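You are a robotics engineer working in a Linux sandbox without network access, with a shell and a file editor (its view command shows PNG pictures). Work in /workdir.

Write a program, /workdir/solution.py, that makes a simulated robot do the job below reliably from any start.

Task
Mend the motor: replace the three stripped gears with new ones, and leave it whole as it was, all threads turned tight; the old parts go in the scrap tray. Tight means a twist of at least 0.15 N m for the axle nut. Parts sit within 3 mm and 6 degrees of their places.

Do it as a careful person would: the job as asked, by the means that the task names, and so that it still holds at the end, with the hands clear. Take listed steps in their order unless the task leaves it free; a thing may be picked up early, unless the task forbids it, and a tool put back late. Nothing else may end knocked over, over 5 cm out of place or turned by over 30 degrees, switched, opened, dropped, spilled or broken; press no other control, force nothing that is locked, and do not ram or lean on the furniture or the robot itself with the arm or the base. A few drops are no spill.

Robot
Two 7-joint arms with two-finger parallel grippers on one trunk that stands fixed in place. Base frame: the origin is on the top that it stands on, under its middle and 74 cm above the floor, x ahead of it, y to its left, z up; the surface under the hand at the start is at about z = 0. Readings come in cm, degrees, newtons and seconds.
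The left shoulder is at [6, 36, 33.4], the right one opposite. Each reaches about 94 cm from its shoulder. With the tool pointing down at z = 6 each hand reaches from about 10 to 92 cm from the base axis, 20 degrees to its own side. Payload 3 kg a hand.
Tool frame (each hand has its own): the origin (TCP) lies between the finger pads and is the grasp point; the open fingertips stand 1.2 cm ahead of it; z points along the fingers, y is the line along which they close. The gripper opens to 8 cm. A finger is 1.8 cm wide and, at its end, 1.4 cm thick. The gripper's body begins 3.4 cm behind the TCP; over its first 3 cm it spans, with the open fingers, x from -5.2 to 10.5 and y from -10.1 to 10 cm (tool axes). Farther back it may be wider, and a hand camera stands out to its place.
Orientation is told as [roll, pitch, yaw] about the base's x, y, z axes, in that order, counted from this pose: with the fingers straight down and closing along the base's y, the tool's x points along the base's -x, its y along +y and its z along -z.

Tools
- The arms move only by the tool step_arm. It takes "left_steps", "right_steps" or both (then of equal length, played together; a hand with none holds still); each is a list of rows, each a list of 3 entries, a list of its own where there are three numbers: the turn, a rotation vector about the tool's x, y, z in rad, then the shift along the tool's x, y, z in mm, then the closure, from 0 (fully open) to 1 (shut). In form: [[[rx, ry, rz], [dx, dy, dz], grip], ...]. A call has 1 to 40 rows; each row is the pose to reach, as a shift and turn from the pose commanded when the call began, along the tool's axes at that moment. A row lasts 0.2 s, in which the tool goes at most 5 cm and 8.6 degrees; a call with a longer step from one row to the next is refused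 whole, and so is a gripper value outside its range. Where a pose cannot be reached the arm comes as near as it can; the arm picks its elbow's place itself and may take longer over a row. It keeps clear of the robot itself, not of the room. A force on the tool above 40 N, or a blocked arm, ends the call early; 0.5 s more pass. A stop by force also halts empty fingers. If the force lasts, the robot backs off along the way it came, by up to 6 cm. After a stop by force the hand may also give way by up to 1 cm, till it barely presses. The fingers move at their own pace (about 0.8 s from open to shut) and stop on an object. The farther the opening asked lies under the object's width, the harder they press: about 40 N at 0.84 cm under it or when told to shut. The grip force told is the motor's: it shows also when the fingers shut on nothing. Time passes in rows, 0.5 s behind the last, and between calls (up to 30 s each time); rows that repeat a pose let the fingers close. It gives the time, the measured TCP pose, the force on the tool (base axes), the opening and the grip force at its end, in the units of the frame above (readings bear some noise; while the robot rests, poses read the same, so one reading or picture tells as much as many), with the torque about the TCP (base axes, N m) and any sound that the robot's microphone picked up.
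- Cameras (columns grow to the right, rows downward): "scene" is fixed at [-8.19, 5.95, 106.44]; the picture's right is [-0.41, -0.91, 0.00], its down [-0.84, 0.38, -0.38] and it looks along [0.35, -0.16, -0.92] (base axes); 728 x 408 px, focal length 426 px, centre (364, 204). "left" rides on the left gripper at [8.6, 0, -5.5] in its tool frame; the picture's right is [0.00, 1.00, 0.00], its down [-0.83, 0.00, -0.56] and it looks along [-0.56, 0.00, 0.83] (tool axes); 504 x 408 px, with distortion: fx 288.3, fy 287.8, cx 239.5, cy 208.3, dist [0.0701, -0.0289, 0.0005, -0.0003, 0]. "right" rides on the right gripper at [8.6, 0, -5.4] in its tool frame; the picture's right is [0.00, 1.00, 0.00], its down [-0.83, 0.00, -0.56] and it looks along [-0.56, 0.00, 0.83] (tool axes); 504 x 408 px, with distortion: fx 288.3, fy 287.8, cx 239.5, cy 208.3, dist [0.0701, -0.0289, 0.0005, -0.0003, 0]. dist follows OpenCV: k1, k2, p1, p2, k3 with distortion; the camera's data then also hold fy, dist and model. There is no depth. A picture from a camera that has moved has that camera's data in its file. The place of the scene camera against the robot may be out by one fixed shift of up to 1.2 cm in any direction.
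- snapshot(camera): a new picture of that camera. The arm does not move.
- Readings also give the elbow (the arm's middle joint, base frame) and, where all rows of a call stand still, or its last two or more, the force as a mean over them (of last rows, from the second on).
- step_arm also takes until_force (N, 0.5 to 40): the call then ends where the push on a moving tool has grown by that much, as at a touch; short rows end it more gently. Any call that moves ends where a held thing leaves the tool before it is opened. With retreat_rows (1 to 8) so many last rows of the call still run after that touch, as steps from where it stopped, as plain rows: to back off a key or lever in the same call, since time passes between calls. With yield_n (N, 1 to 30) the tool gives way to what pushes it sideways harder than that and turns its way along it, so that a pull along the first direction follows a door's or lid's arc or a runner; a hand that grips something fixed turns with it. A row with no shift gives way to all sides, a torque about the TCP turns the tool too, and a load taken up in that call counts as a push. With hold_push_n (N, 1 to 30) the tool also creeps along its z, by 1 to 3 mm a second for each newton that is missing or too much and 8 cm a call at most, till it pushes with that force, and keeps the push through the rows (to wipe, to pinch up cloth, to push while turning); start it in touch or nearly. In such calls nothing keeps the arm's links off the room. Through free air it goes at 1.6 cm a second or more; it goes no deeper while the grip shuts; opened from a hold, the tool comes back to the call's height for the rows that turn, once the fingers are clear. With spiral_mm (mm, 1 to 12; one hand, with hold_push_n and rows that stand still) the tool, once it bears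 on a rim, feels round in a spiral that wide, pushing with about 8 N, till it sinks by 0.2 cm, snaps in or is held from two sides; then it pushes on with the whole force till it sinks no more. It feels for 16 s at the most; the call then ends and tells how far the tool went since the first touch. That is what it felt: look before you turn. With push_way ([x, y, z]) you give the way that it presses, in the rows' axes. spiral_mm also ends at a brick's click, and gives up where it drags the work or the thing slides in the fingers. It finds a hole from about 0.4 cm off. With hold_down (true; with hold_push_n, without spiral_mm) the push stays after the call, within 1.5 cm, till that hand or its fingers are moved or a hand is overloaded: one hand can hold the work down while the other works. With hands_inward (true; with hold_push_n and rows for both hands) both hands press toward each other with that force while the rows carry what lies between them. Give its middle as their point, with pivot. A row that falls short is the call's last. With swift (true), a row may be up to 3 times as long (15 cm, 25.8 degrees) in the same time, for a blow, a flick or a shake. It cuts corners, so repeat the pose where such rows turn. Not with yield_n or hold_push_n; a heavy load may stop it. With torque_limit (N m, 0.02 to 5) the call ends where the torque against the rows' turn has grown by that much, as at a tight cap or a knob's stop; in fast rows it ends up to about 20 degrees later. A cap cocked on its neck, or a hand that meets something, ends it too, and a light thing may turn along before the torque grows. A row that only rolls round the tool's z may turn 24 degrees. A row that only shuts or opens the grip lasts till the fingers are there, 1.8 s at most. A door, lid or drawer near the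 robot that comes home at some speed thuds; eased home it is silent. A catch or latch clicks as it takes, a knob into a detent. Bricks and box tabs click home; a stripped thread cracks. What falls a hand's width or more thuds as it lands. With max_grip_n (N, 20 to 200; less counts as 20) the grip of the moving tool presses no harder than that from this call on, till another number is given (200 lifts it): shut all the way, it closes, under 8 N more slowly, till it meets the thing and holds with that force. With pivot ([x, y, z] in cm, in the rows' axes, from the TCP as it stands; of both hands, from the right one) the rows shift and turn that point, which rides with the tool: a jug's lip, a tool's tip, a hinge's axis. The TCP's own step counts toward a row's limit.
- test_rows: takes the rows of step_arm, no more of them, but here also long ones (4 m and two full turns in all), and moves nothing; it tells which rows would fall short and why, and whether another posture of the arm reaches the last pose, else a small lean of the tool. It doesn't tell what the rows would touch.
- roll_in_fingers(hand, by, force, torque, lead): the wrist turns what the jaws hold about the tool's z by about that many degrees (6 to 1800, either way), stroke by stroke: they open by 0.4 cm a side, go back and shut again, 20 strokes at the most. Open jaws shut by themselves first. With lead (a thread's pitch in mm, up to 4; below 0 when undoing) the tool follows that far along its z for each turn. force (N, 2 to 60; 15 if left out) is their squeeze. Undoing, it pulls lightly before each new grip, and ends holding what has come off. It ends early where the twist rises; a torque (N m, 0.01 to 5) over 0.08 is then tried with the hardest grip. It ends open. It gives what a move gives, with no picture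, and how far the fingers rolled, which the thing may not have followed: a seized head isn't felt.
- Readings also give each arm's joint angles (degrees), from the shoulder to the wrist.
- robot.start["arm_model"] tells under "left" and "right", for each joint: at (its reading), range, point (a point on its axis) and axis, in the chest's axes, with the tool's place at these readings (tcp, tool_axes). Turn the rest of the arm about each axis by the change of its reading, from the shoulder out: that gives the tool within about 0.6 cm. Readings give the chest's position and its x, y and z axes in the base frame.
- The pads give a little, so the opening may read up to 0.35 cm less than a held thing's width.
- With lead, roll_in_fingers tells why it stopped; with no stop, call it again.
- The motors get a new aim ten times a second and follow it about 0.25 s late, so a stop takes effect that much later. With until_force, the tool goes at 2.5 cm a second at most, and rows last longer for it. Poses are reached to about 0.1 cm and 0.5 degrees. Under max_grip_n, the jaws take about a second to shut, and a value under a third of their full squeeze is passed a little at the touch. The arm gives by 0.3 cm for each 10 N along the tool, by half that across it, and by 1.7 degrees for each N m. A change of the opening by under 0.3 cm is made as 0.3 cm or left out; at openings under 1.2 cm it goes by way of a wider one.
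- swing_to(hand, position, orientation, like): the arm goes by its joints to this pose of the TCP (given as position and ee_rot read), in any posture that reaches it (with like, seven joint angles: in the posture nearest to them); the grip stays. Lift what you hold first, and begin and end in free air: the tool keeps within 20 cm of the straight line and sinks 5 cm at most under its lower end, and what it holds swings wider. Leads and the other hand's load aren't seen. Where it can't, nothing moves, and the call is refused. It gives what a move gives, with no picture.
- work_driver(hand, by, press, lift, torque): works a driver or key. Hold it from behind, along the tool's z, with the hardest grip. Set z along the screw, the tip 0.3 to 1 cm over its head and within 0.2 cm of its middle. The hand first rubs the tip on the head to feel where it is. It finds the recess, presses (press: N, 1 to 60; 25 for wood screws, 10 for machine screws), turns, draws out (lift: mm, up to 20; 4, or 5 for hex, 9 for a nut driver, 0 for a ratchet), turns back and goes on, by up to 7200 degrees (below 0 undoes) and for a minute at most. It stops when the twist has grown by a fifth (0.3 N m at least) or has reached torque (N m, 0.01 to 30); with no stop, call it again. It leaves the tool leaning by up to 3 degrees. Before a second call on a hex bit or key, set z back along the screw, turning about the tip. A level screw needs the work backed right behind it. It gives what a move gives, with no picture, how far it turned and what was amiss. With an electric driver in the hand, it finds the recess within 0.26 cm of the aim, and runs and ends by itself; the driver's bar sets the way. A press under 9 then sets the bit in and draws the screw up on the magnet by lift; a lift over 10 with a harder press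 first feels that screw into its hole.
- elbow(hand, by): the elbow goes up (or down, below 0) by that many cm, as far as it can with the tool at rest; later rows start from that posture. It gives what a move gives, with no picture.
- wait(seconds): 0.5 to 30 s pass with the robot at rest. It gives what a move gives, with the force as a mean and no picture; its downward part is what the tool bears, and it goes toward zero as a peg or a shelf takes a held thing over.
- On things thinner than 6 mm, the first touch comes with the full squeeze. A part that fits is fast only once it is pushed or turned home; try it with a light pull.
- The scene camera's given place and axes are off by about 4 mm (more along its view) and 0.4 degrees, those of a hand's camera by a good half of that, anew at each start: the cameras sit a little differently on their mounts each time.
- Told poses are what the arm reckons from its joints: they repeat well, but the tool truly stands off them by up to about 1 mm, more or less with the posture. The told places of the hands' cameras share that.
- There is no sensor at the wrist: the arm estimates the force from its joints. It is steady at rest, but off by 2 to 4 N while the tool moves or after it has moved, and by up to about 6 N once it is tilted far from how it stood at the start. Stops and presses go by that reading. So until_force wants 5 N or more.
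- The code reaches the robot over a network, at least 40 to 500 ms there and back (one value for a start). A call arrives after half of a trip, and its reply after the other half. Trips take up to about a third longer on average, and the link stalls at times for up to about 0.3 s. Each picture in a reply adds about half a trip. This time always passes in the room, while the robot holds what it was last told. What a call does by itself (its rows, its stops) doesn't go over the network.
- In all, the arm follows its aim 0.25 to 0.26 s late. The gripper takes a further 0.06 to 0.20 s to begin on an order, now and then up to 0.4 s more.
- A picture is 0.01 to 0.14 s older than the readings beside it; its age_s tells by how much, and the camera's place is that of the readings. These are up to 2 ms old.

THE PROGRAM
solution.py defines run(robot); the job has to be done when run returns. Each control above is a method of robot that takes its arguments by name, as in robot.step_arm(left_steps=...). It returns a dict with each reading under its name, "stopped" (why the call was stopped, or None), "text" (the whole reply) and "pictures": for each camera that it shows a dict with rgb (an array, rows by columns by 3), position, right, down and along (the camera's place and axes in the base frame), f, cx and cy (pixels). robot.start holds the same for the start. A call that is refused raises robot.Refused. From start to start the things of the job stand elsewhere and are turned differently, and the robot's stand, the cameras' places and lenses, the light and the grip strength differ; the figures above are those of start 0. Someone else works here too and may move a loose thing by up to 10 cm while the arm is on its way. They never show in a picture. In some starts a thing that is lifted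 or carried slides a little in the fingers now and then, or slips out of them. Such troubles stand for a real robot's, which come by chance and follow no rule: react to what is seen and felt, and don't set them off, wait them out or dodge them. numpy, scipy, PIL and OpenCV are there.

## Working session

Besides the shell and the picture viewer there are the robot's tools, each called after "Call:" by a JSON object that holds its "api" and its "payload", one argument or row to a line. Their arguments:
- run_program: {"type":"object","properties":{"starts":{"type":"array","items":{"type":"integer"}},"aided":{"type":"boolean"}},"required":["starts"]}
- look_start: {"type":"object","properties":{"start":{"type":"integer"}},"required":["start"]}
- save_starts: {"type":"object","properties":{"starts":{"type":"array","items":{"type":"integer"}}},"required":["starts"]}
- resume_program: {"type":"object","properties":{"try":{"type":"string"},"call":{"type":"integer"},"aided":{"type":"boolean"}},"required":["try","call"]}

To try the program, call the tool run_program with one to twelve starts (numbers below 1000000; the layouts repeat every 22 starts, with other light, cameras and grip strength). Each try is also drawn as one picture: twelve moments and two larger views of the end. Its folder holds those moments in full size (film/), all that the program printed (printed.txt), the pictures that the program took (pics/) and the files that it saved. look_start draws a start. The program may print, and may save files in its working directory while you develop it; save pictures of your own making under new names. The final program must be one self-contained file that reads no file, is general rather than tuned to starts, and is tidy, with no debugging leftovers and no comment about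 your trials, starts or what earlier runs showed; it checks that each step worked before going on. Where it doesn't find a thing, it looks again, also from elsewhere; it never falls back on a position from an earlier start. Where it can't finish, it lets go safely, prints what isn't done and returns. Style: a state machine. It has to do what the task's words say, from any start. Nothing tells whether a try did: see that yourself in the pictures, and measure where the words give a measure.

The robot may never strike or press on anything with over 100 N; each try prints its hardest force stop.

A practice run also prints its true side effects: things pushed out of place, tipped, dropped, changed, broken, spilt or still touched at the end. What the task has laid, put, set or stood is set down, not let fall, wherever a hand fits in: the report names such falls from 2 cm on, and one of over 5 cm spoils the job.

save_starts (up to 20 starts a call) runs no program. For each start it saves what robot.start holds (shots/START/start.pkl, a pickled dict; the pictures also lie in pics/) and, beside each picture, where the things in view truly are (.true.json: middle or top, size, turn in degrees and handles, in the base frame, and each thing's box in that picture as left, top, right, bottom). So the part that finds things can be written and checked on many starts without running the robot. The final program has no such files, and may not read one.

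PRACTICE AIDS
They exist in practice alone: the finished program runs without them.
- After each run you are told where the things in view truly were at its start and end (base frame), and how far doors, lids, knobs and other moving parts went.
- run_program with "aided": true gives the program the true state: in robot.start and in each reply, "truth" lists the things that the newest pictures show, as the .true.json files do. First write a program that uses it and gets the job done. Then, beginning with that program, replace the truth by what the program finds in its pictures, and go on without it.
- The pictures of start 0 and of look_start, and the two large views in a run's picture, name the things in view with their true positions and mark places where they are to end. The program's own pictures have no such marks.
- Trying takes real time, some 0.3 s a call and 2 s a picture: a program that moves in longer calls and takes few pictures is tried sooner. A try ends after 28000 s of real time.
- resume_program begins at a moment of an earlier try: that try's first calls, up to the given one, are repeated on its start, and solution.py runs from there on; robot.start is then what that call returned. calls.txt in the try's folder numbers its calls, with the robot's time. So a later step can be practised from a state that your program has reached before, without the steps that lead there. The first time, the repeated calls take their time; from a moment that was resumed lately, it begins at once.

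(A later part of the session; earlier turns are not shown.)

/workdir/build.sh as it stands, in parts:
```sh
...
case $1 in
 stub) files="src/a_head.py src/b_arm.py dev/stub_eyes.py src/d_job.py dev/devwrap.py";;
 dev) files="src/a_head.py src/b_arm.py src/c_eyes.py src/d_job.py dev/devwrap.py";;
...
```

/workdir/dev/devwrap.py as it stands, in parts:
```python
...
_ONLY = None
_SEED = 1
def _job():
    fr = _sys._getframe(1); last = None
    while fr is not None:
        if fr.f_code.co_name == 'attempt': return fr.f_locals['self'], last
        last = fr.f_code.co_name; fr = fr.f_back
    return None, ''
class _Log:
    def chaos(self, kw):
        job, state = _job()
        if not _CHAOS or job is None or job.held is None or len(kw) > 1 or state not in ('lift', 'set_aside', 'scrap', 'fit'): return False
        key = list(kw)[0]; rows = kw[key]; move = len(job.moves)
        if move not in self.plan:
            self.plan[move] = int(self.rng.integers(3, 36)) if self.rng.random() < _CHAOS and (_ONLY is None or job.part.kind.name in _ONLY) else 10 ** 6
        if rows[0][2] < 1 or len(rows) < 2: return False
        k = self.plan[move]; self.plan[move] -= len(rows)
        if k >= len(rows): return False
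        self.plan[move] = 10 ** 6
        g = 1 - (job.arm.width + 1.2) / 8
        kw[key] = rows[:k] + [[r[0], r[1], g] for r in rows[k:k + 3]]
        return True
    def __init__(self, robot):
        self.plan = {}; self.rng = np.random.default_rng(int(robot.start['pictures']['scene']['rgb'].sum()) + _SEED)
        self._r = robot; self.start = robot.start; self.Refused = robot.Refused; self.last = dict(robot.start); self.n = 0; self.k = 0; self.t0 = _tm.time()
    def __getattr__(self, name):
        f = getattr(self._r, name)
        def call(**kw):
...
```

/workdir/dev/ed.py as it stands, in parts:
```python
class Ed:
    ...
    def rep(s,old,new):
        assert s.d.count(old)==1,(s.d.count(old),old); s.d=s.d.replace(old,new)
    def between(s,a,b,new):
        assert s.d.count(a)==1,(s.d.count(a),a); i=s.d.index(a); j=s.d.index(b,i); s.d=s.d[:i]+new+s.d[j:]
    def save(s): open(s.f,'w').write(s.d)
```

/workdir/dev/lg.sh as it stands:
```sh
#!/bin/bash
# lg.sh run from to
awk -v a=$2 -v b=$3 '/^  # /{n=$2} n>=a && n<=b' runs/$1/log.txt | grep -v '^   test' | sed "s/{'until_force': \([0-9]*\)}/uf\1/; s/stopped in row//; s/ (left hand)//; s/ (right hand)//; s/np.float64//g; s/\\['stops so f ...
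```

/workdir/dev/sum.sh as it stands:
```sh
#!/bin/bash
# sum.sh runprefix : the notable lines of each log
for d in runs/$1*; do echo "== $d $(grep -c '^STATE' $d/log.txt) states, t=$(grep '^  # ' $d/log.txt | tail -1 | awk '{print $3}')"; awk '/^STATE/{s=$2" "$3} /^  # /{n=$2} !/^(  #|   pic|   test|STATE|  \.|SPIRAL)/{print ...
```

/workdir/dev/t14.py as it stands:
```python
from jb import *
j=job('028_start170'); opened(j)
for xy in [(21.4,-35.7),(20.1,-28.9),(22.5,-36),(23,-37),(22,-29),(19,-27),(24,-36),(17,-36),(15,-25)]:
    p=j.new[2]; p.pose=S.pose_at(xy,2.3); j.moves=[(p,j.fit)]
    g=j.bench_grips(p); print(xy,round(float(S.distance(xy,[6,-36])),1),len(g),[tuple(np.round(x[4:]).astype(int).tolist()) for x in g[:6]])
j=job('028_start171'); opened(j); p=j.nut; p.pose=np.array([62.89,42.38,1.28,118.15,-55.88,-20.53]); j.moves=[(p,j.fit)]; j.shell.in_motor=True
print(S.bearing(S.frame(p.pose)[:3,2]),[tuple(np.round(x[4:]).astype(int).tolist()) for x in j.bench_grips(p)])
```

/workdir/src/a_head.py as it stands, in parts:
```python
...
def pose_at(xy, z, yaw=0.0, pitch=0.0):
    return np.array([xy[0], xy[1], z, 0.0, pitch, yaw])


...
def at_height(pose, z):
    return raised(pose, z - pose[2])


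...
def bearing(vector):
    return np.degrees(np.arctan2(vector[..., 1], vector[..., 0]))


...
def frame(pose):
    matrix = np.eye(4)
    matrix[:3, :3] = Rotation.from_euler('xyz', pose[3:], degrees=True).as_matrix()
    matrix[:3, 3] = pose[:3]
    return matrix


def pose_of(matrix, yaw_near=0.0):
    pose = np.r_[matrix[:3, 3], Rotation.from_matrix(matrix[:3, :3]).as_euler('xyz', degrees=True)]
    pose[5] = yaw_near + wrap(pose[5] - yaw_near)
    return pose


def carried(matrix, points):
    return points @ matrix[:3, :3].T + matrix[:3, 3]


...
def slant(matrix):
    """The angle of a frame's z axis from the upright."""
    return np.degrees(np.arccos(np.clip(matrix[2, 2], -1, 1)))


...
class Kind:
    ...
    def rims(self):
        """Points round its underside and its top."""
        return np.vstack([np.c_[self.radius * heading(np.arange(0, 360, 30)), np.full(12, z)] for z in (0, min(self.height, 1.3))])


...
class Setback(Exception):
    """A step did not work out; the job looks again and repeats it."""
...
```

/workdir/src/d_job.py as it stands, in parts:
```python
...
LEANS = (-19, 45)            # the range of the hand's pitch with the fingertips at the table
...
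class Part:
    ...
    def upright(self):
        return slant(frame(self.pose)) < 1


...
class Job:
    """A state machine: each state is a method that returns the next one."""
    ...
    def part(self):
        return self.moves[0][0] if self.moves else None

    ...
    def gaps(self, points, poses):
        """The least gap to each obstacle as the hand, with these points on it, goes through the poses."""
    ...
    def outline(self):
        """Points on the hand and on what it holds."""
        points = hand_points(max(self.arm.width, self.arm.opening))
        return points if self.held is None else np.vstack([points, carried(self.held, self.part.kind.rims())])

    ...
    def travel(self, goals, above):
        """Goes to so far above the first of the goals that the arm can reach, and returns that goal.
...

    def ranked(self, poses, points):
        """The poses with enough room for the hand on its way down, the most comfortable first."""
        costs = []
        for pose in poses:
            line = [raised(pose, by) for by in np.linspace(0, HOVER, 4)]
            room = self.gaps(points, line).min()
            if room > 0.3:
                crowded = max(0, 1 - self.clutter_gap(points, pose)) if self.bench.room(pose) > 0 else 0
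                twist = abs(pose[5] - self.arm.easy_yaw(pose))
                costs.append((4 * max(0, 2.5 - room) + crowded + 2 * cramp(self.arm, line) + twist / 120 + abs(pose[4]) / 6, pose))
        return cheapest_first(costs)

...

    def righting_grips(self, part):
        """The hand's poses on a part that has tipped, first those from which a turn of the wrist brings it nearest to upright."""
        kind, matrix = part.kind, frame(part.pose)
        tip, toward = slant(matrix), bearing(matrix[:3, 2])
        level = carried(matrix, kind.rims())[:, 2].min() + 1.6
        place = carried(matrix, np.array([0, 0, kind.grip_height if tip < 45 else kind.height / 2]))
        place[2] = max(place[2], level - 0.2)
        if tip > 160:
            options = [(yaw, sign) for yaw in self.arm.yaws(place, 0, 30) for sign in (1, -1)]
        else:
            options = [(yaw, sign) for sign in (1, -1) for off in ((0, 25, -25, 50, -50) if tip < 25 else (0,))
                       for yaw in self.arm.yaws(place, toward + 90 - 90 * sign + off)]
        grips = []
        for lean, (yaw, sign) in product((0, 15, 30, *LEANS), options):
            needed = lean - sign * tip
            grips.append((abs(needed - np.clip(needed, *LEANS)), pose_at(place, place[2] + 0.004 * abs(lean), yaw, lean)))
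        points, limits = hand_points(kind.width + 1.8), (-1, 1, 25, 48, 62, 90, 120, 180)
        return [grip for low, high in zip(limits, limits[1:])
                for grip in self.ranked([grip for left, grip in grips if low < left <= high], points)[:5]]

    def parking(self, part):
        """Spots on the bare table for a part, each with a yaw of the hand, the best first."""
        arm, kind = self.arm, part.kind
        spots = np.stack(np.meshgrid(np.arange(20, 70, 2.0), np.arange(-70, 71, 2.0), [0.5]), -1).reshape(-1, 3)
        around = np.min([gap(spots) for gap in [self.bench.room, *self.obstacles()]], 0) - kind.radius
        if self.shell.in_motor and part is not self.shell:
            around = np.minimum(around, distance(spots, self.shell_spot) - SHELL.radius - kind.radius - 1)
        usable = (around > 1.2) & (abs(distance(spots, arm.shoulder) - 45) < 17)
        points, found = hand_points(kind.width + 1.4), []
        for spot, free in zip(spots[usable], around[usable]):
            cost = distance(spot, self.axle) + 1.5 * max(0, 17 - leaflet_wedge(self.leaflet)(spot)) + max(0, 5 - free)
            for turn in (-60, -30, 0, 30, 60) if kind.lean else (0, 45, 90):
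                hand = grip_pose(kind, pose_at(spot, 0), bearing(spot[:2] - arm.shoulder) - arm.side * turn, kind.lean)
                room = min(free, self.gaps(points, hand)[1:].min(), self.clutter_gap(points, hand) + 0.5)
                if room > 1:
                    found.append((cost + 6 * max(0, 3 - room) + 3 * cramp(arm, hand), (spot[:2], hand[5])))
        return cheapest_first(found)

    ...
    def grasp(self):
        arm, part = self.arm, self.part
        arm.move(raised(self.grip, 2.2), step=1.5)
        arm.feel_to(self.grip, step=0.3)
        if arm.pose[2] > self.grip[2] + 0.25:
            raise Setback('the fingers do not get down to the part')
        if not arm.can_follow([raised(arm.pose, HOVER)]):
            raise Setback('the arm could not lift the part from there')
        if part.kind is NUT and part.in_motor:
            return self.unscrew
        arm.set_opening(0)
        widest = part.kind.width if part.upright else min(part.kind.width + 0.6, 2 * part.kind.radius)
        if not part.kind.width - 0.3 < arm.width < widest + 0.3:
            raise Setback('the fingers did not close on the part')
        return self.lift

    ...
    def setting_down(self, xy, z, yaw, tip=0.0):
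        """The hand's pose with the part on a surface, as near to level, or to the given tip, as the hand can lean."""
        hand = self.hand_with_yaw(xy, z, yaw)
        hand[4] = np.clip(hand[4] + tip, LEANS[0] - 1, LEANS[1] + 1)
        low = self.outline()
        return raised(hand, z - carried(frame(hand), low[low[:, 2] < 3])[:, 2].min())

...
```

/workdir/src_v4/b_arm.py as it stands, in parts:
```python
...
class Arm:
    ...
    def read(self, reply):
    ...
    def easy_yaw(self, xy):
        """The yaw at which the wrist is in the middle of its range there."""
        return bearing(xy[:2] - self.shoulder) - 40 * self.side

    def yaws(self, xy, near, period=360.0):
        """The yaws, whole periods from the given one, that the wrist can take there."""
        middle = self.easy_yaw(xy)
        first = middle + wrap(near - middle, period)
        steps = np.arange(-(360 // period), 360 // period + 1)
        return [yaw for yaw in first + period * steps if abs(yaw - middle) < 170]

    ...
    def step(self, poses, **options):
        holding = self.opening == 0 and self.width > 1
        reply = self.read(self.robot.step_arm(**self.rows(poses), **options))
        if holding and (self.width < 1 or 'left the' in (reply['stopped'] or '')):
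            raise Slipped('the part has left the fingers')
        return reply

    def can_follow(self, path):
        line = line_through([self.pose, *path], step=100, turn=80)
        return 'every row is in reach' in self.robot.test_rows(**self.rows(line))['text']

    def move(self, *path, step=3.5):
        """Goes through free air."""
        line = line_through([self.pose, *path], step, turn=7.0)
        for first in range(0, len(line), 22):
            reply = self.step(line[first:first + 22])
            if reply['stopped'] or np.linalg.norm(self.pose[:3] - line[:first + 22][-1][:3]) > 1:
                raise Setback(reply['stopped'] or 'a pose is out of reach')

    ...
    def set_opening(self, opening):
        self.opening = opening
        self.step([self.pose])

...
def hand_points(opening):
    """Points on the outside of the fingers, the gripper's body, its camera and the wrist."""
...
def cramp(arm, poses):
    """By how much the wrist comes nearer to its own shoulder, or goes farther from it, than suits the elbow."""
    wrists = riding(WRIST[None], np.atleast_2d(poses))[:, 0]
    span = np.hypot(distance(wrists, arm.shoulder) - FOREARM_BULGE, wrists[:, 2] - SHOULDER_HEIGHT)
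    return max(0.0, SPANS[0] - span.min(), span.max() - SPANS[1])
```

```bash
cd /workdir/dev && cat > e2.py <<'P'
from ed import Ed
b=Ed('b_arm.py')
b.rep("holding = self.opening == 0 and self.width > 1\n","holding = self.opening == 0 and self.width > 0.6\n")
b.rep("(self.width < 1 or","(self.width < 0.6 or")
b.save()
d=Ed('d_job.py')
d.between("    def righting_grips","    def parking",'''    def righting_grips(self, part):
        """The hand's poses on a part that has tipped, first those from which a turn of the wrist brings it nearest to upright."""
        kind, matrix = part.kind, frame(part.pose)
        place = carried(matrix, np.array([0, 0, kind.grip_height if slant(matrix) < 45 else kind.height / 2]))
        place[2] = max(place[2], carried(matrix, kind.rims())[:, 2].min() + 1.4)
        pitches = np.array([frame(pose_at(place, 0, 0, pitch))[2, :3] for pitch in np.linspace(*LEANS, 33)])

        def handicap(grip):
            up = matrix[:3, 2] @ frame(grip)[:3, :3]
            return np.degrees(np.arccos(np.clip(pitches @ up, -1, 1)).min()) / 2 + 20 * abs(up[1])

        grips = [pose_at(place, place[2] + 0.004 * abs(lean), yaw, lean)
                 for lean in (0, 15, 30, *LEANS) for yaw in self.arm.yaws(place, bearing(matrix[:3, 2]), 15)]
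        return self.ranked(grips, hand_points(kind.width + 1.8), handicap)[:25]

''')
d.rep("    def ranked(self, poses, points):","    def ranked(self, poses, points, handicap=lambda pose: 0):")
d.rep("""                costs.append((4 * max(0, 2.5 - room) + crowded + 2 * cramp(self.arm, line) + twist / 120 + abs(pose[4]) / 6, pose))
""","""                cost = 4 * max(0, 2.5 - room) + crowded + 2 * cramp(self.arm, line) + twist / 120 + abs(pose[4]) / 6
                costs.append((cost + handicap(pose), pose))
""")
d.rep('''        widest = part.kind.width if part.upright else min(part.kind.width + 0.6, 2 * part.kind.radius)
        if not part.kind.width - 0.3 < arm.width < widest + 0.3:
''','''        if abs(arm.width - part.kind.width) > (0.3 if part.upright else 1.15):
''')
d.rep('''        hand[4] = np.clip(hand[4] + tip, LEANS[0] - 1, LEANS[1] + 1)
        low = self.outline()
''','''        hand[3:5] = np.clip(hand[3:5] + [0, tip], [-8, LEANS[0] - 1], [8, LEANS[1] + 1])
        low = self.outline()
''')
d.save()
P
python e2.py && python t14.py | tail -1; cat >> devwrap.py <<'P'
P
python - <<'P'
s=open('/workdir/dev/devwrap.py').read()
s=s.replace("_SEED = 1\n","""_SEED = 1
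_TIP = False
if _TIP:
    _set_aside, _survey = Job.set_aside, Job.survey
    def survey(self):
        state = _survey(self)
        self.moves = [(self.nut, self.set_aside), (self.spacer, self.set_aside), (self.spacer, self.fit), (self.nut, self.fit)]
        self.unchecked = []; self.tipped = set()
        return state
    def set_aside(self):
        if self.part.kind.name not in self.tipped:
            self.tipped.add(self.part.kind.name); rng = self.robot.rng; arm = self.arm
            spot = self.shell_spot + rng.uniform(-4, 4, 2) + [4, 0]
            goals = [pose_at(spot, rng.uniform(9, 13), arm.easy_yaw(spot) + arm.side * rng.uniform(-10, 90), rng.uniform(70, 100)) for _ in range(30)]
            goals = [g for g in goals if self.gaps(self.outline(), g).min() > 2.5]
            self.travel([pose_at(spot, 16, arm.easy_yaw(spot))], 0)
            for g in goals:
                if arm.can_follow([at_height(g, 16), g]):
                    arm.move(at_height(g, 16), g); print('TIP drop', g)
                    arm.set_opening(4); held, self.held = self.held, None
                    self.part.pose = pose_of(frame(arm.pose) @ held)
                    arm.move(at_height(g, 18), pose_at(spot, 18, g[5]))
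                    raise Setback('tipped on purpose')
        return _set_aside(self)
    Job.set_aside, Job.survey = set_aside, survey
""")
open('/workdir/dev/devwrap.py','w').write(s)
P
cd /workdir; sed -i 's/^_TIP = False/_TIP = True/' dev/devwrap.py; ./build.sh dev
```

```text
-86.63822006939502 [(45, -102), (-19, 63), (45, -117), (-19, 48), (45, -132), (0, 123), (30, -117), (30, -132), (-19, 33), (0, 48), (0, 33), (15, -117), (15, 123), (15, -132), (45, -147), (30, -147), (0, -57), (0, -42), (-19, 18), (0, 18), (0, -27), (30, 108), (30, 123), (0, -132), (0, -12)]
```

Call:
{"api": "run_program", "payload": {
  "starts": [190,191,192,193,194,195,196,208],
  "aided": true
}}

```text
start 190: the program ran to its end; ended at 910 s after 349 calls; force stops 0; side effects: none; picture: runs/031_start190/film.png
truly, at the start (base frame, cm): planet gear middle [26.3, -21.5, 2.9], turned -103.0 degrees; planet gear middle [24.6, -28.8, 2.9], turned -72.0 degrees; planet gear middle [22.9, -36.1, 2.9], turned -41.0 degrees; hub shell middle [15.0, -8.0, 9.0], turned -90.0 degrees; axle nut middle [15.0, -8.0, 14.9], turned -90.0 degrees; mot scrap top [22.8, 16.9, 0.4], turned -92.0 degrees; hub motor leaflet middle [43.8, -4.6, 13.3], turned -89.0 degrees; yellow lead middle [38.2, -57.6, 0.3]; green lead middle [30.3, -57.5, 0.3]; white lead middle [45.9, -56.0, 0.3]; gear board middle [24.6, -28.8, 1.5], turned -103.0 degrees
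truly, at the end (base frame, cm): planet gear middle [26.3, -21.5, 2.9], turned -103.0 degrees; planet gear middle [24.6, -28.8, 2.9], turned -72.0 degrees; planet gear middle [22.9, -36.1, 2.9], turned -41.0 degrees; hub shell middle [15.0, -8.0, 9.0], turned -90.0 degrees; axle spacer middle [15.0, -8.0, 13.6], turned -78.0 degrees; axle nut middle [15.0, -8.0, 14.9], turned -73.0 degrees; hub motor core middle [15.0, -8.0, 8.0], turned -90.0 degrees; hub motor leaflet middle [43.8, -4.6, 13.3], turned -89.0 degrees; gear board middle [24.6, -28.8, 1.5], turned -103.0 degrees; scrap tray middle [22.8, 16.9, 1.5], turned -92.0 degrees
survey: the pictures of the motor do not agree
CAUGHT spacer [ 0.01 -0.01  2.48 -0.08 -0.02 -0.2 ]
The motor is mended.
real seconds 1295

start 191: the program ran to its end; ended at 613 s after 197 calls; force stops 0; side effects: none; picture: runs/031_start191/film.png
truly, at the start (base frame, cm): planet gear middle [23.2, -14.5, 2.9], turned -88.0 degrees; planet gear middle [23.5, -22.0, 2.9], turned -57.0 degrees; planet gear middle [23.7, -29.5, 2.9], turned -26.0 degrees; hub shell middle [15.0, 2.0, 9.0], turned -90.0 degrees; axle nut middle [15.0, 2.0, 14.9], turned -90.0 degrees; mot scrap top [23.5, 27.6, 0.4], turned -98.0 degrees; hub motor leaflet middle [44.0, 3.9, 13.3], turned -87.0 degrees
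truly, at the end (base frame, cm): planet gear middle [23.2, -14.5, 2.9], turned -88.0 degrees; planet gear middle [23.5, -22.0, 2.9], turned -57.0 degrees; planet gear middle [23.7, -29.5, 2.9], turned -26.0 degrees; hub shell middle [15.0, 2.0, 9.0], turned -90.0 degrees; axle spacer middle [15.0, 2.0, 13.6], turned -121.0 degrees; axle nut middle [15.0, 2.0, 14.9], turned 128.0 degrees; mot scrap top [23.5, 27.6, 0.4], turned -98.0 degrees; hub motor core middle [15.0, 2.0, 8.0], turned -90.0 degrees; hub motor leaflet middle [44.0, 3.9, 13.3], turned -87.0 degrees; gear board middle [23.5, -22.0, 1.5], turned -88.0 degrees; scrap tray middle [23.5, 27.6, 1.5], turned -98.0 degrees
set_aside: the part has left the fingers
FOUND [  51.04   49.03    0.      0.      0.   -160.11]
The motor is mended.
real seconds 986

start 192: the program ran to its end; ended at 619 s after 172 calls; force stops 0; side effects: none; picture: runs/031_start192/film.png
truly, at the start (base frame, cm): planet gear middle [23.4, -20.8, 2.9], turned -97.0 degrees; planet gear middle [22.4, -28.2, 2.9], turned -66.0 degrees; planet gear middle [21.5, -35.7, 2.9], turned -35.0 degrees; hub shell middle [15.0, -8.0, 9.0], turned -90.0 degrees; axle spacer middle [15.0, -8.0, 13.6], turned -90.0 degrees; axle nut middle [15.0, -8.0, 14.9], turned -90.0 degrees; mot scrap top [21.7, 16.3, 0.4], turned -70.0 degrees; hub motor leaflet middle [45.3, -7.8, 13.3], turned -86.0 degrees; green lead middle [30.3, -57.5, 0.3]; yellow lead middle [38.2, -57.6, 0.3]; blue lead middle [22.6, -57.6, 0.3]; white lead middle [45.9, -56.0, 0.3]; green plug middle [32.3, -67.1, 0.6], turned 0.0 degrees; yellow plug middle [36.1, -67.1, 0.6], turned 0.0 degrees; green plug middle [28.3, -67.1, 0.6], turned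 0.0 degrees; yellow plug middle [40.1, -67.1, 0.6], turned 0.0 degrees
truly, at the end (base frame, cm): planet gear middle [23.4, -20.8, 2.9], turned -97.0 degrees; planet gear middle [22.4, -28.2, 2.9], turned -66.0 degrees; planet gear middle [21.5, -35.7, 2.9], turned -35.0 degrees; hub shell middle [15.0, -8.0, 9.0], turned -90.0 degrees; axle spacer middle [15.0, -8.0, 13.6], turned 68.0 degrees; axle nut middle [15.0, -8.0, 14.9], turned -51.0 degrees; mot scrap top [21.7, 16.3, 0.4], turned -70.0 degrees; hub motor core middle [15.0, -8.0, 8.0], turned -90.0 degrees; gear board middle [22.4, -28.2, 1.5], turned -97.0 degrees; hub motor leaflet middle [44.1, -7.8, 13.3], turned -83.0 degrees; scrap tray middle [21.7, 16.3, 1.5], turned -70.0 degrees
FOUND [58.47 29.38  0.    0.    0.   39.96]
SPIRAL axle nut [-0.03 -0.02 -0.06  0.   -0.1  -0.1 ]
The motor is mended.
real seconds 1018

start 193: the program ran to its end; ended at 533 s after 143 calls; force stops 0; side effects: none; picture: runs/031_start193/film.png
truly, at the start (base frame, cm): planet gear middle [22.8, -24.4, 2.9], turned -84.0 degrees; hub shell middle [15.0, -8.0, 9.0], turned -90.0 degrees; axle nut middle [15.0, -8.0, 14.9], turned -90.0 degrees; mot scrap top [18.6, 15.3, 0.4], turned -96.0 degrees; hub motor leaflet middle [45.2, -6.9, 13.3], turned -87.0 degrees; yellow lead middle [38.2, -57.6, 0.3]; white lead middle [45.9, -56.0, 0.3]; green lead middle [30.3, -57.5, 0.3]; white plug middle [43.9, -65.6, 0.6], turned 0.0 degrees; yellow plug middle [40.1, -67.1, 0.6], turned 0.0 degrees; yellow plug middle [36.1, -67.1, 0.6], turned 0.0 degrees; white plug middle [47.9, -65.6, 0.6], turned 0.0 degrees; green plug middle [32.3, -67.1, 0.6], turned 0.0 degrees; gear board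 middle [23.6, -31.8, 1.5], turned -84.0 degrees
truly, at the end (base frame, cm): planet gear middle [22.8, -24.4, 2.9], turned -84.0 degrees; planet gear middle [23.6, -31.8, 2.9], turned -53.0 degrees; planet gear middle [24.4, -39.3, 2.9], turned -22.0 degrees; hub shell middle [15.0, -8.0, 9.0], turned -90.0 degrees; axle spacer middle [15.0, -8.0, 13.6], turned 157.0 degrees; axle nut middle [15.0, -8.0, 14.9], turned -51.0 degrees; hub motor core middle [15.0, -8.0, 8.0], turned -90.0 degrees; scrap tray middle [18.6, 15.3, 1.5], turned -96.0 degrees; hub motor leaflet middle [45.2, -6.9, 13.3], turned -87.0 degrees; gear board middle [23.6, -31.8, 1.5], turned -84.0 degrees
set_aside: tipped on purpose
FOUND [50.25 29.09  0.02  0.    0.    0.02]
The motor is mended.
real seconds 893

start 194: the program ran to its end; ended at 533 s after 118 calls; force stops 0; side effects: none; picture: runs/031_start194/film.png
truly, at the start (base frame, cm): planet gear middle [25.7, -24.9, 2.9], turned -90.0 degrees; planet gear middle [25.6, -32.4, 2.9], turned -59.0 degrees; planet gear middle [25.6, -39.9, 2.9], turned -28.0 degrees; hub shell middle [15.0, -8.0, 9.0], turned -90.0 degrees; axle nut middle [15.0, -8.0, 14.9], turned -90.0 degrees; mot scrap top [24.2, 14.8, 0.4], turned -80.0 degrees; hub motor leaflet middle [44.5, -5.8, 13.3], turned -87.0 degrees; white lead middle [45.9, -56.0, 0.3]; yellow lead middle [38.2, -57.6, 0.3]; green lead middle [30.3, -57.5, 0.3]; white plug middle [43.9, -65.6, 0.6], turned 0.0 degrees; white plug middle [47.9, -65.6, 0.6], turned 0.0 degrees; yellow plug middle [40.1, -67.1, 0.6], turned 0.0 degrees; yellow plug middle [36.1, -67.1, 0.6], turned 0.0 degrees; green plug middle [32.3, -67.1, 0.6], turned 0.0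 degrees; blue lead middle [22.6, -57.6, 0.3]
truly, at the end (base frame, cm): planet gear middle [25.7, -24.9, 2.9], turned -90.0 degrees; planet gear middle [25.6, -32.4, 2.9], turned -59.0 degrees; planet gear middle [25.6, -39.9, 2.9], turned -28.0 degrees; hub shell middle [15.0, -8.0, 9.0], turned -90.0 degrees; axle spacer middle [15.0, -8.0, 13.6], turned -62.0 degrees; axle nut middle [15.0, -8.0, 14.9], turned -60.0 degrees; mot scrap top [24.2, 14.8, 0.4], turned -80.0 degrees; hub motor core middle [15.0, -8.0, 8.0], turned -90.0 degrees; hub motor leaflet middle [44.5, -5.8, 13.3], turned -87.0 degrees; scrap tray middle [24.2, 14.8, 1.5], turned -80.0 degrees; gear board middle [25.6, -32.4, 1.5], turned -90.0 degrees
The motor is mended.
real seconds 849

start 195: the program ran to its end; ended at 575 s after 160 calls; force stops 0; side effects: none; picture: runs/031_start195/film.png
truly, at the start (base frame, cm): planet gear middle [25.0, -22.9, 2.9], turned -88.0 degrees; planet gear middle [25.2, -30.4, 2.9], turned -57.0 degrees; planet gear middle [25.5, -37.9, 2.9], turned -26.0 degrees; hub shell middle [15.0, -8.0, 9.0], turned -90.0 degrees; axle nut middle [15.0, -8.0, 14.9], turned -90.0 degrees; mot scrap top [19.4, 16.0, 0.4], turned -109.0 degrees; hub motor leaflet middle [45.3, -7.0, 13.3], turned -96.0 degrees; gear board middle [25.2, -30.4, 1.5], turned -88.0 degrees; green lead middle [30.3, -57.5, 0.3]; yellow lead middle [38.2, -57.6, 0.3]; blue lead middle [22.6, -57.6, 0.3]
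truly, at the end (base frame, cm): planet gear middle [25.0, -22.9, 2.9], turned -88.0 degrees; planet gear middle [25.2, -30.4, 2.9], turned -57.0 degrees; planet gear middle [25.5, -37.9, 2.9], turned -26.0 degrees; hub shell middle [15.0, -8.0, 9.0], turned -90.0 degrees; axle spacer middle [15.0, -8.0, 13.6], turned -1.0 degrees; axle nut middle [15.0, -8.0, 14.9], turned -171.0 degrees; hub motor core middle [15.0, -8.0, 8.0], turned -90.0 degrees; hub motor leaflet middle [45.3, -7.0, 13.3], turned -96.0 degrees; scrap tray middle [19.4, 16.0, 1.5], turned -109.0 degrees; gear board middle [25.2, -30.4, 1.5], turned -88.0 degrees
set_aside: the part has left the fingers
FOUND [  59.71   29.63    0.01    0.      0.   -159.81]
The motor is mended.
real seconds 970

start 196: the program ran to its end; ended at 499 s after 121 calls; force stops 0; side effects: none; picture: runs/031_start196/film.png
truly, at the start (base frame, cm): planet gear middle [22.2, -13.9, 2.9], turned -98.0 degrees; planet gear middle [21.3, -21.3, 2.9], turned -67.0 degrees; planet gear middle [20.3, -28.8, 2.9], turned -36.0 degrees; hub shell middle [15.0, 2.0, 9.0], turned -90.0 degrees; axle nut middle [15.0, 2.0, 14.9], turned -90.0 degrees; mot scrap top [24.0, 25.9, 0.4], turned -94.0 degrees; hub motor leaflet middle [42.8, 4.1, 13.3], turned -90.0 degrees
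truly, at the end (base frame, cm): planet gear middle [22.2, -13.9, 2.9], turned -98.0 degrees; planet gear middle [21.3, -21.3, 2.9], turned -67.0 degrees; planet gear middle [20.3, -28.8, 2.9], turned -36.0 degrees; hub shell middle [15.0, 2.0, 9.0], turned -90.0 degrees; axle spacer middle [15.0, 2.0, 13.6], turned -88.0 degrees; axle nut middle [15.0, 2.0, 14.9], turned 132.0 degrees; hub motor core middle [15.0, 2.0, 8.0], turned -90.0 degrees; hub motor leaflet middle [42.8, 4.1, 13.3], turned -90.0 degrees; gear board middle [21.3, -21.3, 1.5], turned -98.0 degrees; scrap tray middle [24.0, 25.9, 1.5], turned -94.0 degrees
The motor is mended.
real seconds 826

start 208: the program ran to its end; ended at 638 s after 215 calls; force stops 1, the hardest at 40 N; side effects: none; picture: runs/031_start208/film.png
truly, at the start (base frame, cm): planet gear middle [20.5, -3.2, 2.9], turned -80.0 degrees; planet gear middle [21.8, -10.6, 2.9], turned -49.0 degrees; planet gear middle [23.2, -18.0, 2.9], turned -18.0 degrees; hub shell middle [15.0, 12.0, 9.0], turned -90.0 degrees; axle nut middle [15.0, 12.0, 14.9], turned -90.0 degrees; mot scrap top [25.0, 32.9, 0.4], turned -92.0 degrees; hub motor leaflet middle [43.3, 12.2, 13.3], turned -90.0 degrees; yellow t-shirt middle [33.1, 64.1, 3.5], its own corners (two of the hem, then the upper outer ends) [[27.1, 61.7, 0.1], [32.2, 66.4, 0.1], [43.9, 63.1, 0.1], [35.5, 60.3, 0.1]], the middle of its top edge [34.7, 61.9, 7.6], 17% lying open
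truly, at the end (base frame, cm): planet gear middle [20.2, -3.2, 2.9], turned -79.0 degrees; planet gear middle [21.7, -10.6, 2.9], turned -48.0 degrees; planet gear middle [23.1, -18.0, 2.9], turned -17.0 degrees; hub shell middle [15.0, 12.0, 9.0], turned -90.0 degrees; axle spacer middle [15.0, 12.0, 13.6], turned 180.0 degrees; axle nut middle [15.0, 12.0, 14.9], turned 70.0 degrees; mot scrap top [24.8, 33.0, 0.4], turned -93.0 degrees; hub motor core middle [15.0, 12.0, 8.0], turned -90.0 degrees; hub motor leaflet middle [39.9, 19.3, 13.3], turned -103.0 degrees; scrap tray middle [24.8, 33.0, 1.5], turned -93.0 degrees; gear board middle [21.7, -10.6, 1.5], turned -79.0 degrees
set_aside: stopped in row 3 (right hand): the arm was blocked (hand on something outside); the commanded pose is now the measured one
FOUND [ 52.69 -17.06   0.     0.     0.   -39.72]
The motor is mended.
real seconds 995
```

```bash
cd /workdir && ./dev/sum.sh 031 140 | grep -v "mended\|real sec"
```

```text
== runs/031_start190 66 states, t=909.7
  [25 survey axle] survey: the pictures of the motor do not agree
  [46 survey axle] survey: the pictures of the motor do not agree
  [67 survey axle] survey: the pictures of the motor do not agree
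  [91 survey axle] survey: the pictures of the motor do not agree
  [113 survey axle] survey: the pictures of the motor do not agree
  [137 survey axle] survey: the pictures of the motor do not agree
  [161 survey axle] survey: the pictures of the motor do not agree
  [185 survey axle] survey: the pictures of the motor do not agree
  [207 survey axle] survey: the pictures of the motor do not agree
  [229 survey axle] survey: the pictures of the motor do not agree
  [319 fit spacer] CAUGHT spacer [ 0.01 -0.01  2.48 -0.08 -0.02 -0.2 ]
== runs/031_start191 56 states, t=612.9
  [67 set_aside spacer] TIP drop [42.15 39.06 12.88  0.   80.57 31.78]
  [69 set_aside spacer] set_aside: tipped on purpose
  [78 search spacer] FOUND [ 56.4   48.1    1.12 -89.81   0.02 120.69]
  [102 search spacer] FOUND [ 52.33  49.49   0.     0.     0.   -80.05]
  [117 set_aside spacer] set_aside: the part has left the fingers
  [130 search spacer] FOUND [  51.04   49.03    0.      0.      0.   -160.11]
== runs/031_start192 52 states, t=618.9
  [64 set_aside spacer] TIP drop [39.43 25.52 12.64  0.   86.85 17.63]
  [66 set_aside spacer] set_aside: tipped on purpose
  [75 search spacer] FOUND [ 38.93  25.29   1.11 -89.94   0.15 108.58]
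  [86 set_aside spacer] set_aside: stopped in row 14 (left hand): the arm was blocked (hand on something outside); the commanded pose is now
  [105 search spacer] FOUND [58.47 29.38  0.    0.    0.   39.96]
== runs/031_start193 43 states, t=533.2
  [65 set_aside spacer] TIP drop [44.57 26.43  9.6   0.   75.63 25.87]
  [67 set_aside spacer] set_aside: tipped on purpose
  [76 search spacer] FOUND [50.25 29.09  0.02  0.    0.    0.02]
== runs/031_start194 36 states, t=532.5
== runs/031_start195 50 states, t=574.6
  [41 set_aside axle] set_aside: the part has left the fingers
  [51 search axle] FOUND [ 32.13   9.64   0.03   0.     0.   153.59]
  [85 set_aside spacer] set_aside: the part has left the fingers
  [95 search spacer] FOUND [  59.71   29.63    0.01    0.      0.   -159.81]
== runs/031_start196 36 states, t=499.1
== runs/031_start208 76 states, t=637.8
  [71 set_aside spacer] TIP drop [ 43.91 -22.3   12.88   0.    84.92 -23.29]
  [73 set_aside spacer] set_aside: tipped on purpose
  [83 search spacer] FOUND [ 64.59 -23.93   1.15 -89.29   0.04  19.77]
  [95 set_aside spacer] set_aside: stopped in row 11 (right hand): the arm was blocked (hand on something outside); the commanded pose is no
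  [101 set_aside spacer] set_aside: stopped in row 3 (right hand): the arm was blocked (hand on something outside); the commanded pose is no
  [105 set_aside spacer] set_aside: stopped in row 17 (right hand): the arm was blocked (forearm on something outside); the commanded pose i
  [109 set_aside spacer] set_aside: stopped in row 12 (right hand): the arm was blocked (hand on something outside); the commanded pose is n
  [113 set_aside spacer] set_aside: stopped in row 3 (right hand): the arm was blocked (hand on something outside); the commanded pose is no
  [117 set_aside spacer] set_aside: stopped in row 3 (right hand): the arm was blocked (hand on something outside); the commanded pose is no
  [122 set_aside spacer] set_aside: stopped in row 2 (right hand): the arm was blocked (forearm on something outside); the commanded pose is
  [128 set_aside spacer] set_aside: stopped in row 8 (right hand): the force on the tool passed its limit at 40 N (the readings are from aft
  [132 set_aside spacer] set_aside: stopped in row 3 (right hand): the arm was blocked (hand on something outside); the commanded pose is no
  [149 search spacer] FOUND [ 52.69 -17.06   0.     0.     0.   -39.72]
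```

```bash
cd /workdir && ./dev/lg.sh 031_start208 83 106 210; grep SURVEY runs/031_start208/log.txt; ./dev/lg.sh 031_start192 76 87 210;  grep SURVEY runs/031_start192/log.txt
```

```text
  # 83 314.4 r444   [62.94,-22.34,6.91] [-0.2,24.9,149.8] [-2.7,1.9,1.0] 8.01 [-23.6,36.5,37.7,121.6,-84.1,35.0,-70.3]  
   pic s014_search_spacer (call 84)
  . EXAMINE [ 64.88 -23.46   0.65] 0.56338113061419 [ 64.59 -23.93   1.15 -89.29   0.04  19.77]
FOUND [ 64.59 -23.93   1.15 -89.29   0.04  19.77]
STATE reach_for_loose_part spacer
  # 86 322.0 r453   [61.98,-22.94,7.6] [-0.1,-7.9,7.0] [-2.1,2.2,0.7] 4.0 [-18.6,31.5,28.8,124.7,-38.5,23.7,33.6]  
  # 87 324.2 r454   [64.39,-23.23,7.53] [-0.1,-19.0,-40.0] [-1.6,2.4,1.5] 4.0 [7.4,30.1,4.9,120.6,-46.2,24.2,93.0]  
STATE grasp spacer
  # 88 325.4 r455   [64.41,-23.35,3.67] [-0.1,-19.0,-39.9] [-1.8,4.1,0.9] 4.0 [9.5,35.3,1.9,118.5,-49.4,21.0,96.7]  
  # 89 327.6 r457  uf7 [64.4,-23.34,1.58] [-0.1,-19.0,-40.4] [-1.5,1.0,2.1] 4.0 [10.9,38.3,0.3,117.0,-50.7,19.5,99.0]  
  # 91 328.9 r458   [64.39,-23.34,1.57] [-0.1,-19.0,-40.4] [-1.3,1.0,2.3] 2.36 [10.9,38.3,0.3,117.0,-50.7,19.5,99.0]  
STATE lift spacer
  # 92 330.5 r459   [64.32,-23.37,4.04] [-0.1,-18.9,-40.5] [-1.3,1.8,-0.2] 2.36 [8.5,34.8,3.0,118.7,-49.9,21.8,97.3]  
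  # 93 331.5 r460   [64.34,-23.38,6.48] [-0.1,-18.9,-40.4] [-0.9,1.3,0.8] 2.36 [7.4,31.4,4.6,120.1,-47.4,23.7,94.6]  
STATE carry spacer
STATE set_aside spacer
  # 95 335.0 r465   [60.05,-25.35,7.91] [6.2,26.3,-3.5] [-1.2,1.0,0.2] 2.36 [-26.0,42.2,37.2,105.6,-13.7,64.9,22.5] STOP  11: the arm was blocked (hand on something outside) ['the right wrist leant on something
set_aside:  11: the arm was blocked (hand on something outside); the commanded pose is now the measured one
STATE recover spacer
   pic s015_recover_spacer (call 96)
  # 98 336.3 r467   [60.0,-25.35,8.67] [6.2,26.3,-3.5] [-0.2,1.5,0.1] 2.36 [-26.2,41.3,37.6,105.9,-13.3,65.5,22.4]  ['the right wrist leant on something, up to 8 N', 'hardest press of base, trunk or arm so far:
  # 99 337.5 r469 elbow {'by': 15} [60.06,-25.33,8.68] [6.2,26.3,-3.6] [-1.2,1.0,1.0] 2.36 [-13.0,36.4,22.8,106.0,-2.1,64.4,14.9]  ['right hand out of reach, approached as far as the arm can: row 1', 'hardest p
STATE carry spacer
STATE set_aside spacer
  # 101 339.1 r471   [59.8,-25.6,8.72] [6.3,26.8,-1.6] [0.0,1.0,0.0] 2.36 [-13.1,36.5,22.9,105.9,-2.8,65.4,13.5] STOP  3: the arm was blocked (hand on something outside) ['the right wrist leant on something, up
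set_aside:  3: the arm was blocked (hand on something outside); the commanded pose is now the measured one
STATE recover spacer
   pic s016_recover_spacer (call 102)
  # 103 340.5 r474 elbow {'by': 15} [59.81,-25.58,8.71] [6.2,26.8,-1.6] [-0.1,1.4,-0.2] 2.36 [-1.6,34.5,10.3,105.8,5.2,65.5,8.0]  ['right hand out of reach, approached as far as the arm can: row 1', 'the right 
STATE carry spacer
STATE set_aside spacer
  # 105 345.0 r479   [47.81,-17.79,11.81] [7.9,41.2,83.2] [-0.3,2.4,0.3] 2.36 [13.6,24.7,20.0,120.7,-32.8,75.7,-25.8] STOP  17: the arm was blocked (forearm on something outside) ['the right forearm leant on so
set_aside:  17: the arm was blocked (forearm on something outside); the commanded pose is now the measured one
STATE recover spacer
   pic s017_recover_spacer (call 106)
  . SURVEY [14.92 12.02  5.   -0.03  0.01 10.12] [-0.3   0.07 -0.39 -0.01  0.14 -0.02] [25.23 32.93 -0.   -0.    0.01 87.91] [33.71 12.49 -0.   -0.01 -0.01 -0.26] [ 38. -20.]
  # 78 317.3 r485   [38.3,25.09,7.49] [-0.3,-19.1,18.9] [-0.5,-1.5,-0.2] 4.0 [112.4,34.7,-62.9,159.6,103.4,12.4,-28.4]  
STATE grasp spacer
  # 79 318.7 r487   [38.36,25.04,3.63] [0.2,-18.9,18.3] [0.4,-0.9,0.9] 4.0 [107.6,44.9,-55.7,155.5,114.8,18.7,-34.7]  
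  # 80 321.1 r488  uf7 [38.26,25.09,1.53] [0.2,-18.9,18.8] [0.7,-1.2,0.2] 4.0 [105.8,49.5,-52.4,153.5,119.7,21.1,-36.1]  
  # 82 322.8 r490   [38.25,25.11,1.53] [-0.3,-19.1,19.0] [0.5,-1.2,0.5] 2.1 [106.1,49.8,-52.7,153.6,120.8,21.5,-36.9]  
STATE lift spacer
  # 83 324.6 r492   [38.27,25.15,4.03] [-0.3,-19.1,18.9] [0.4,-0.8,-1.0] 2.1 [108.0,43.8,-56.3,156.1,115.0,18.1,-34.9]  
  # 84 325.7 r493   [38.27,25.11,6.55] [-0.3,-19.1,19.0] [0.4,-1.0,-1.4] 2.1 [110.8,37.1,-60.8,158.5,107.3,13.9,-30.9]  
STATE carry spacer
STATE set_aside spacer
  # 86 331.2 r503   [53.45,30.02,7.66] [0.9,41.4,-4.9] [0.6,1.5,1.3] 2.1 [54.9,54.0,-54.5,105.1,35.0,89.2,-24.4] STOP  14: the arm was blocked (hand on something outside) ['the left wrist leant on something, up
set_aside:  14: the arm was blocked (hand on something outside); the commanded pose is now the measured one
STATE recover spacer
   pic s015_recover_spacer (call 87)
  . SURVEY [14.99 -8.06  5.    0.02  0.    9.92] [-0.3  -0.16 -0.23  0.    0.15 -0.21] [ 21.8   16.22  -0.     0.01  -0.02 -70.33] [35.79 -8.26  0.   -0.01 -0.05  3.26] [38. 24.]
```

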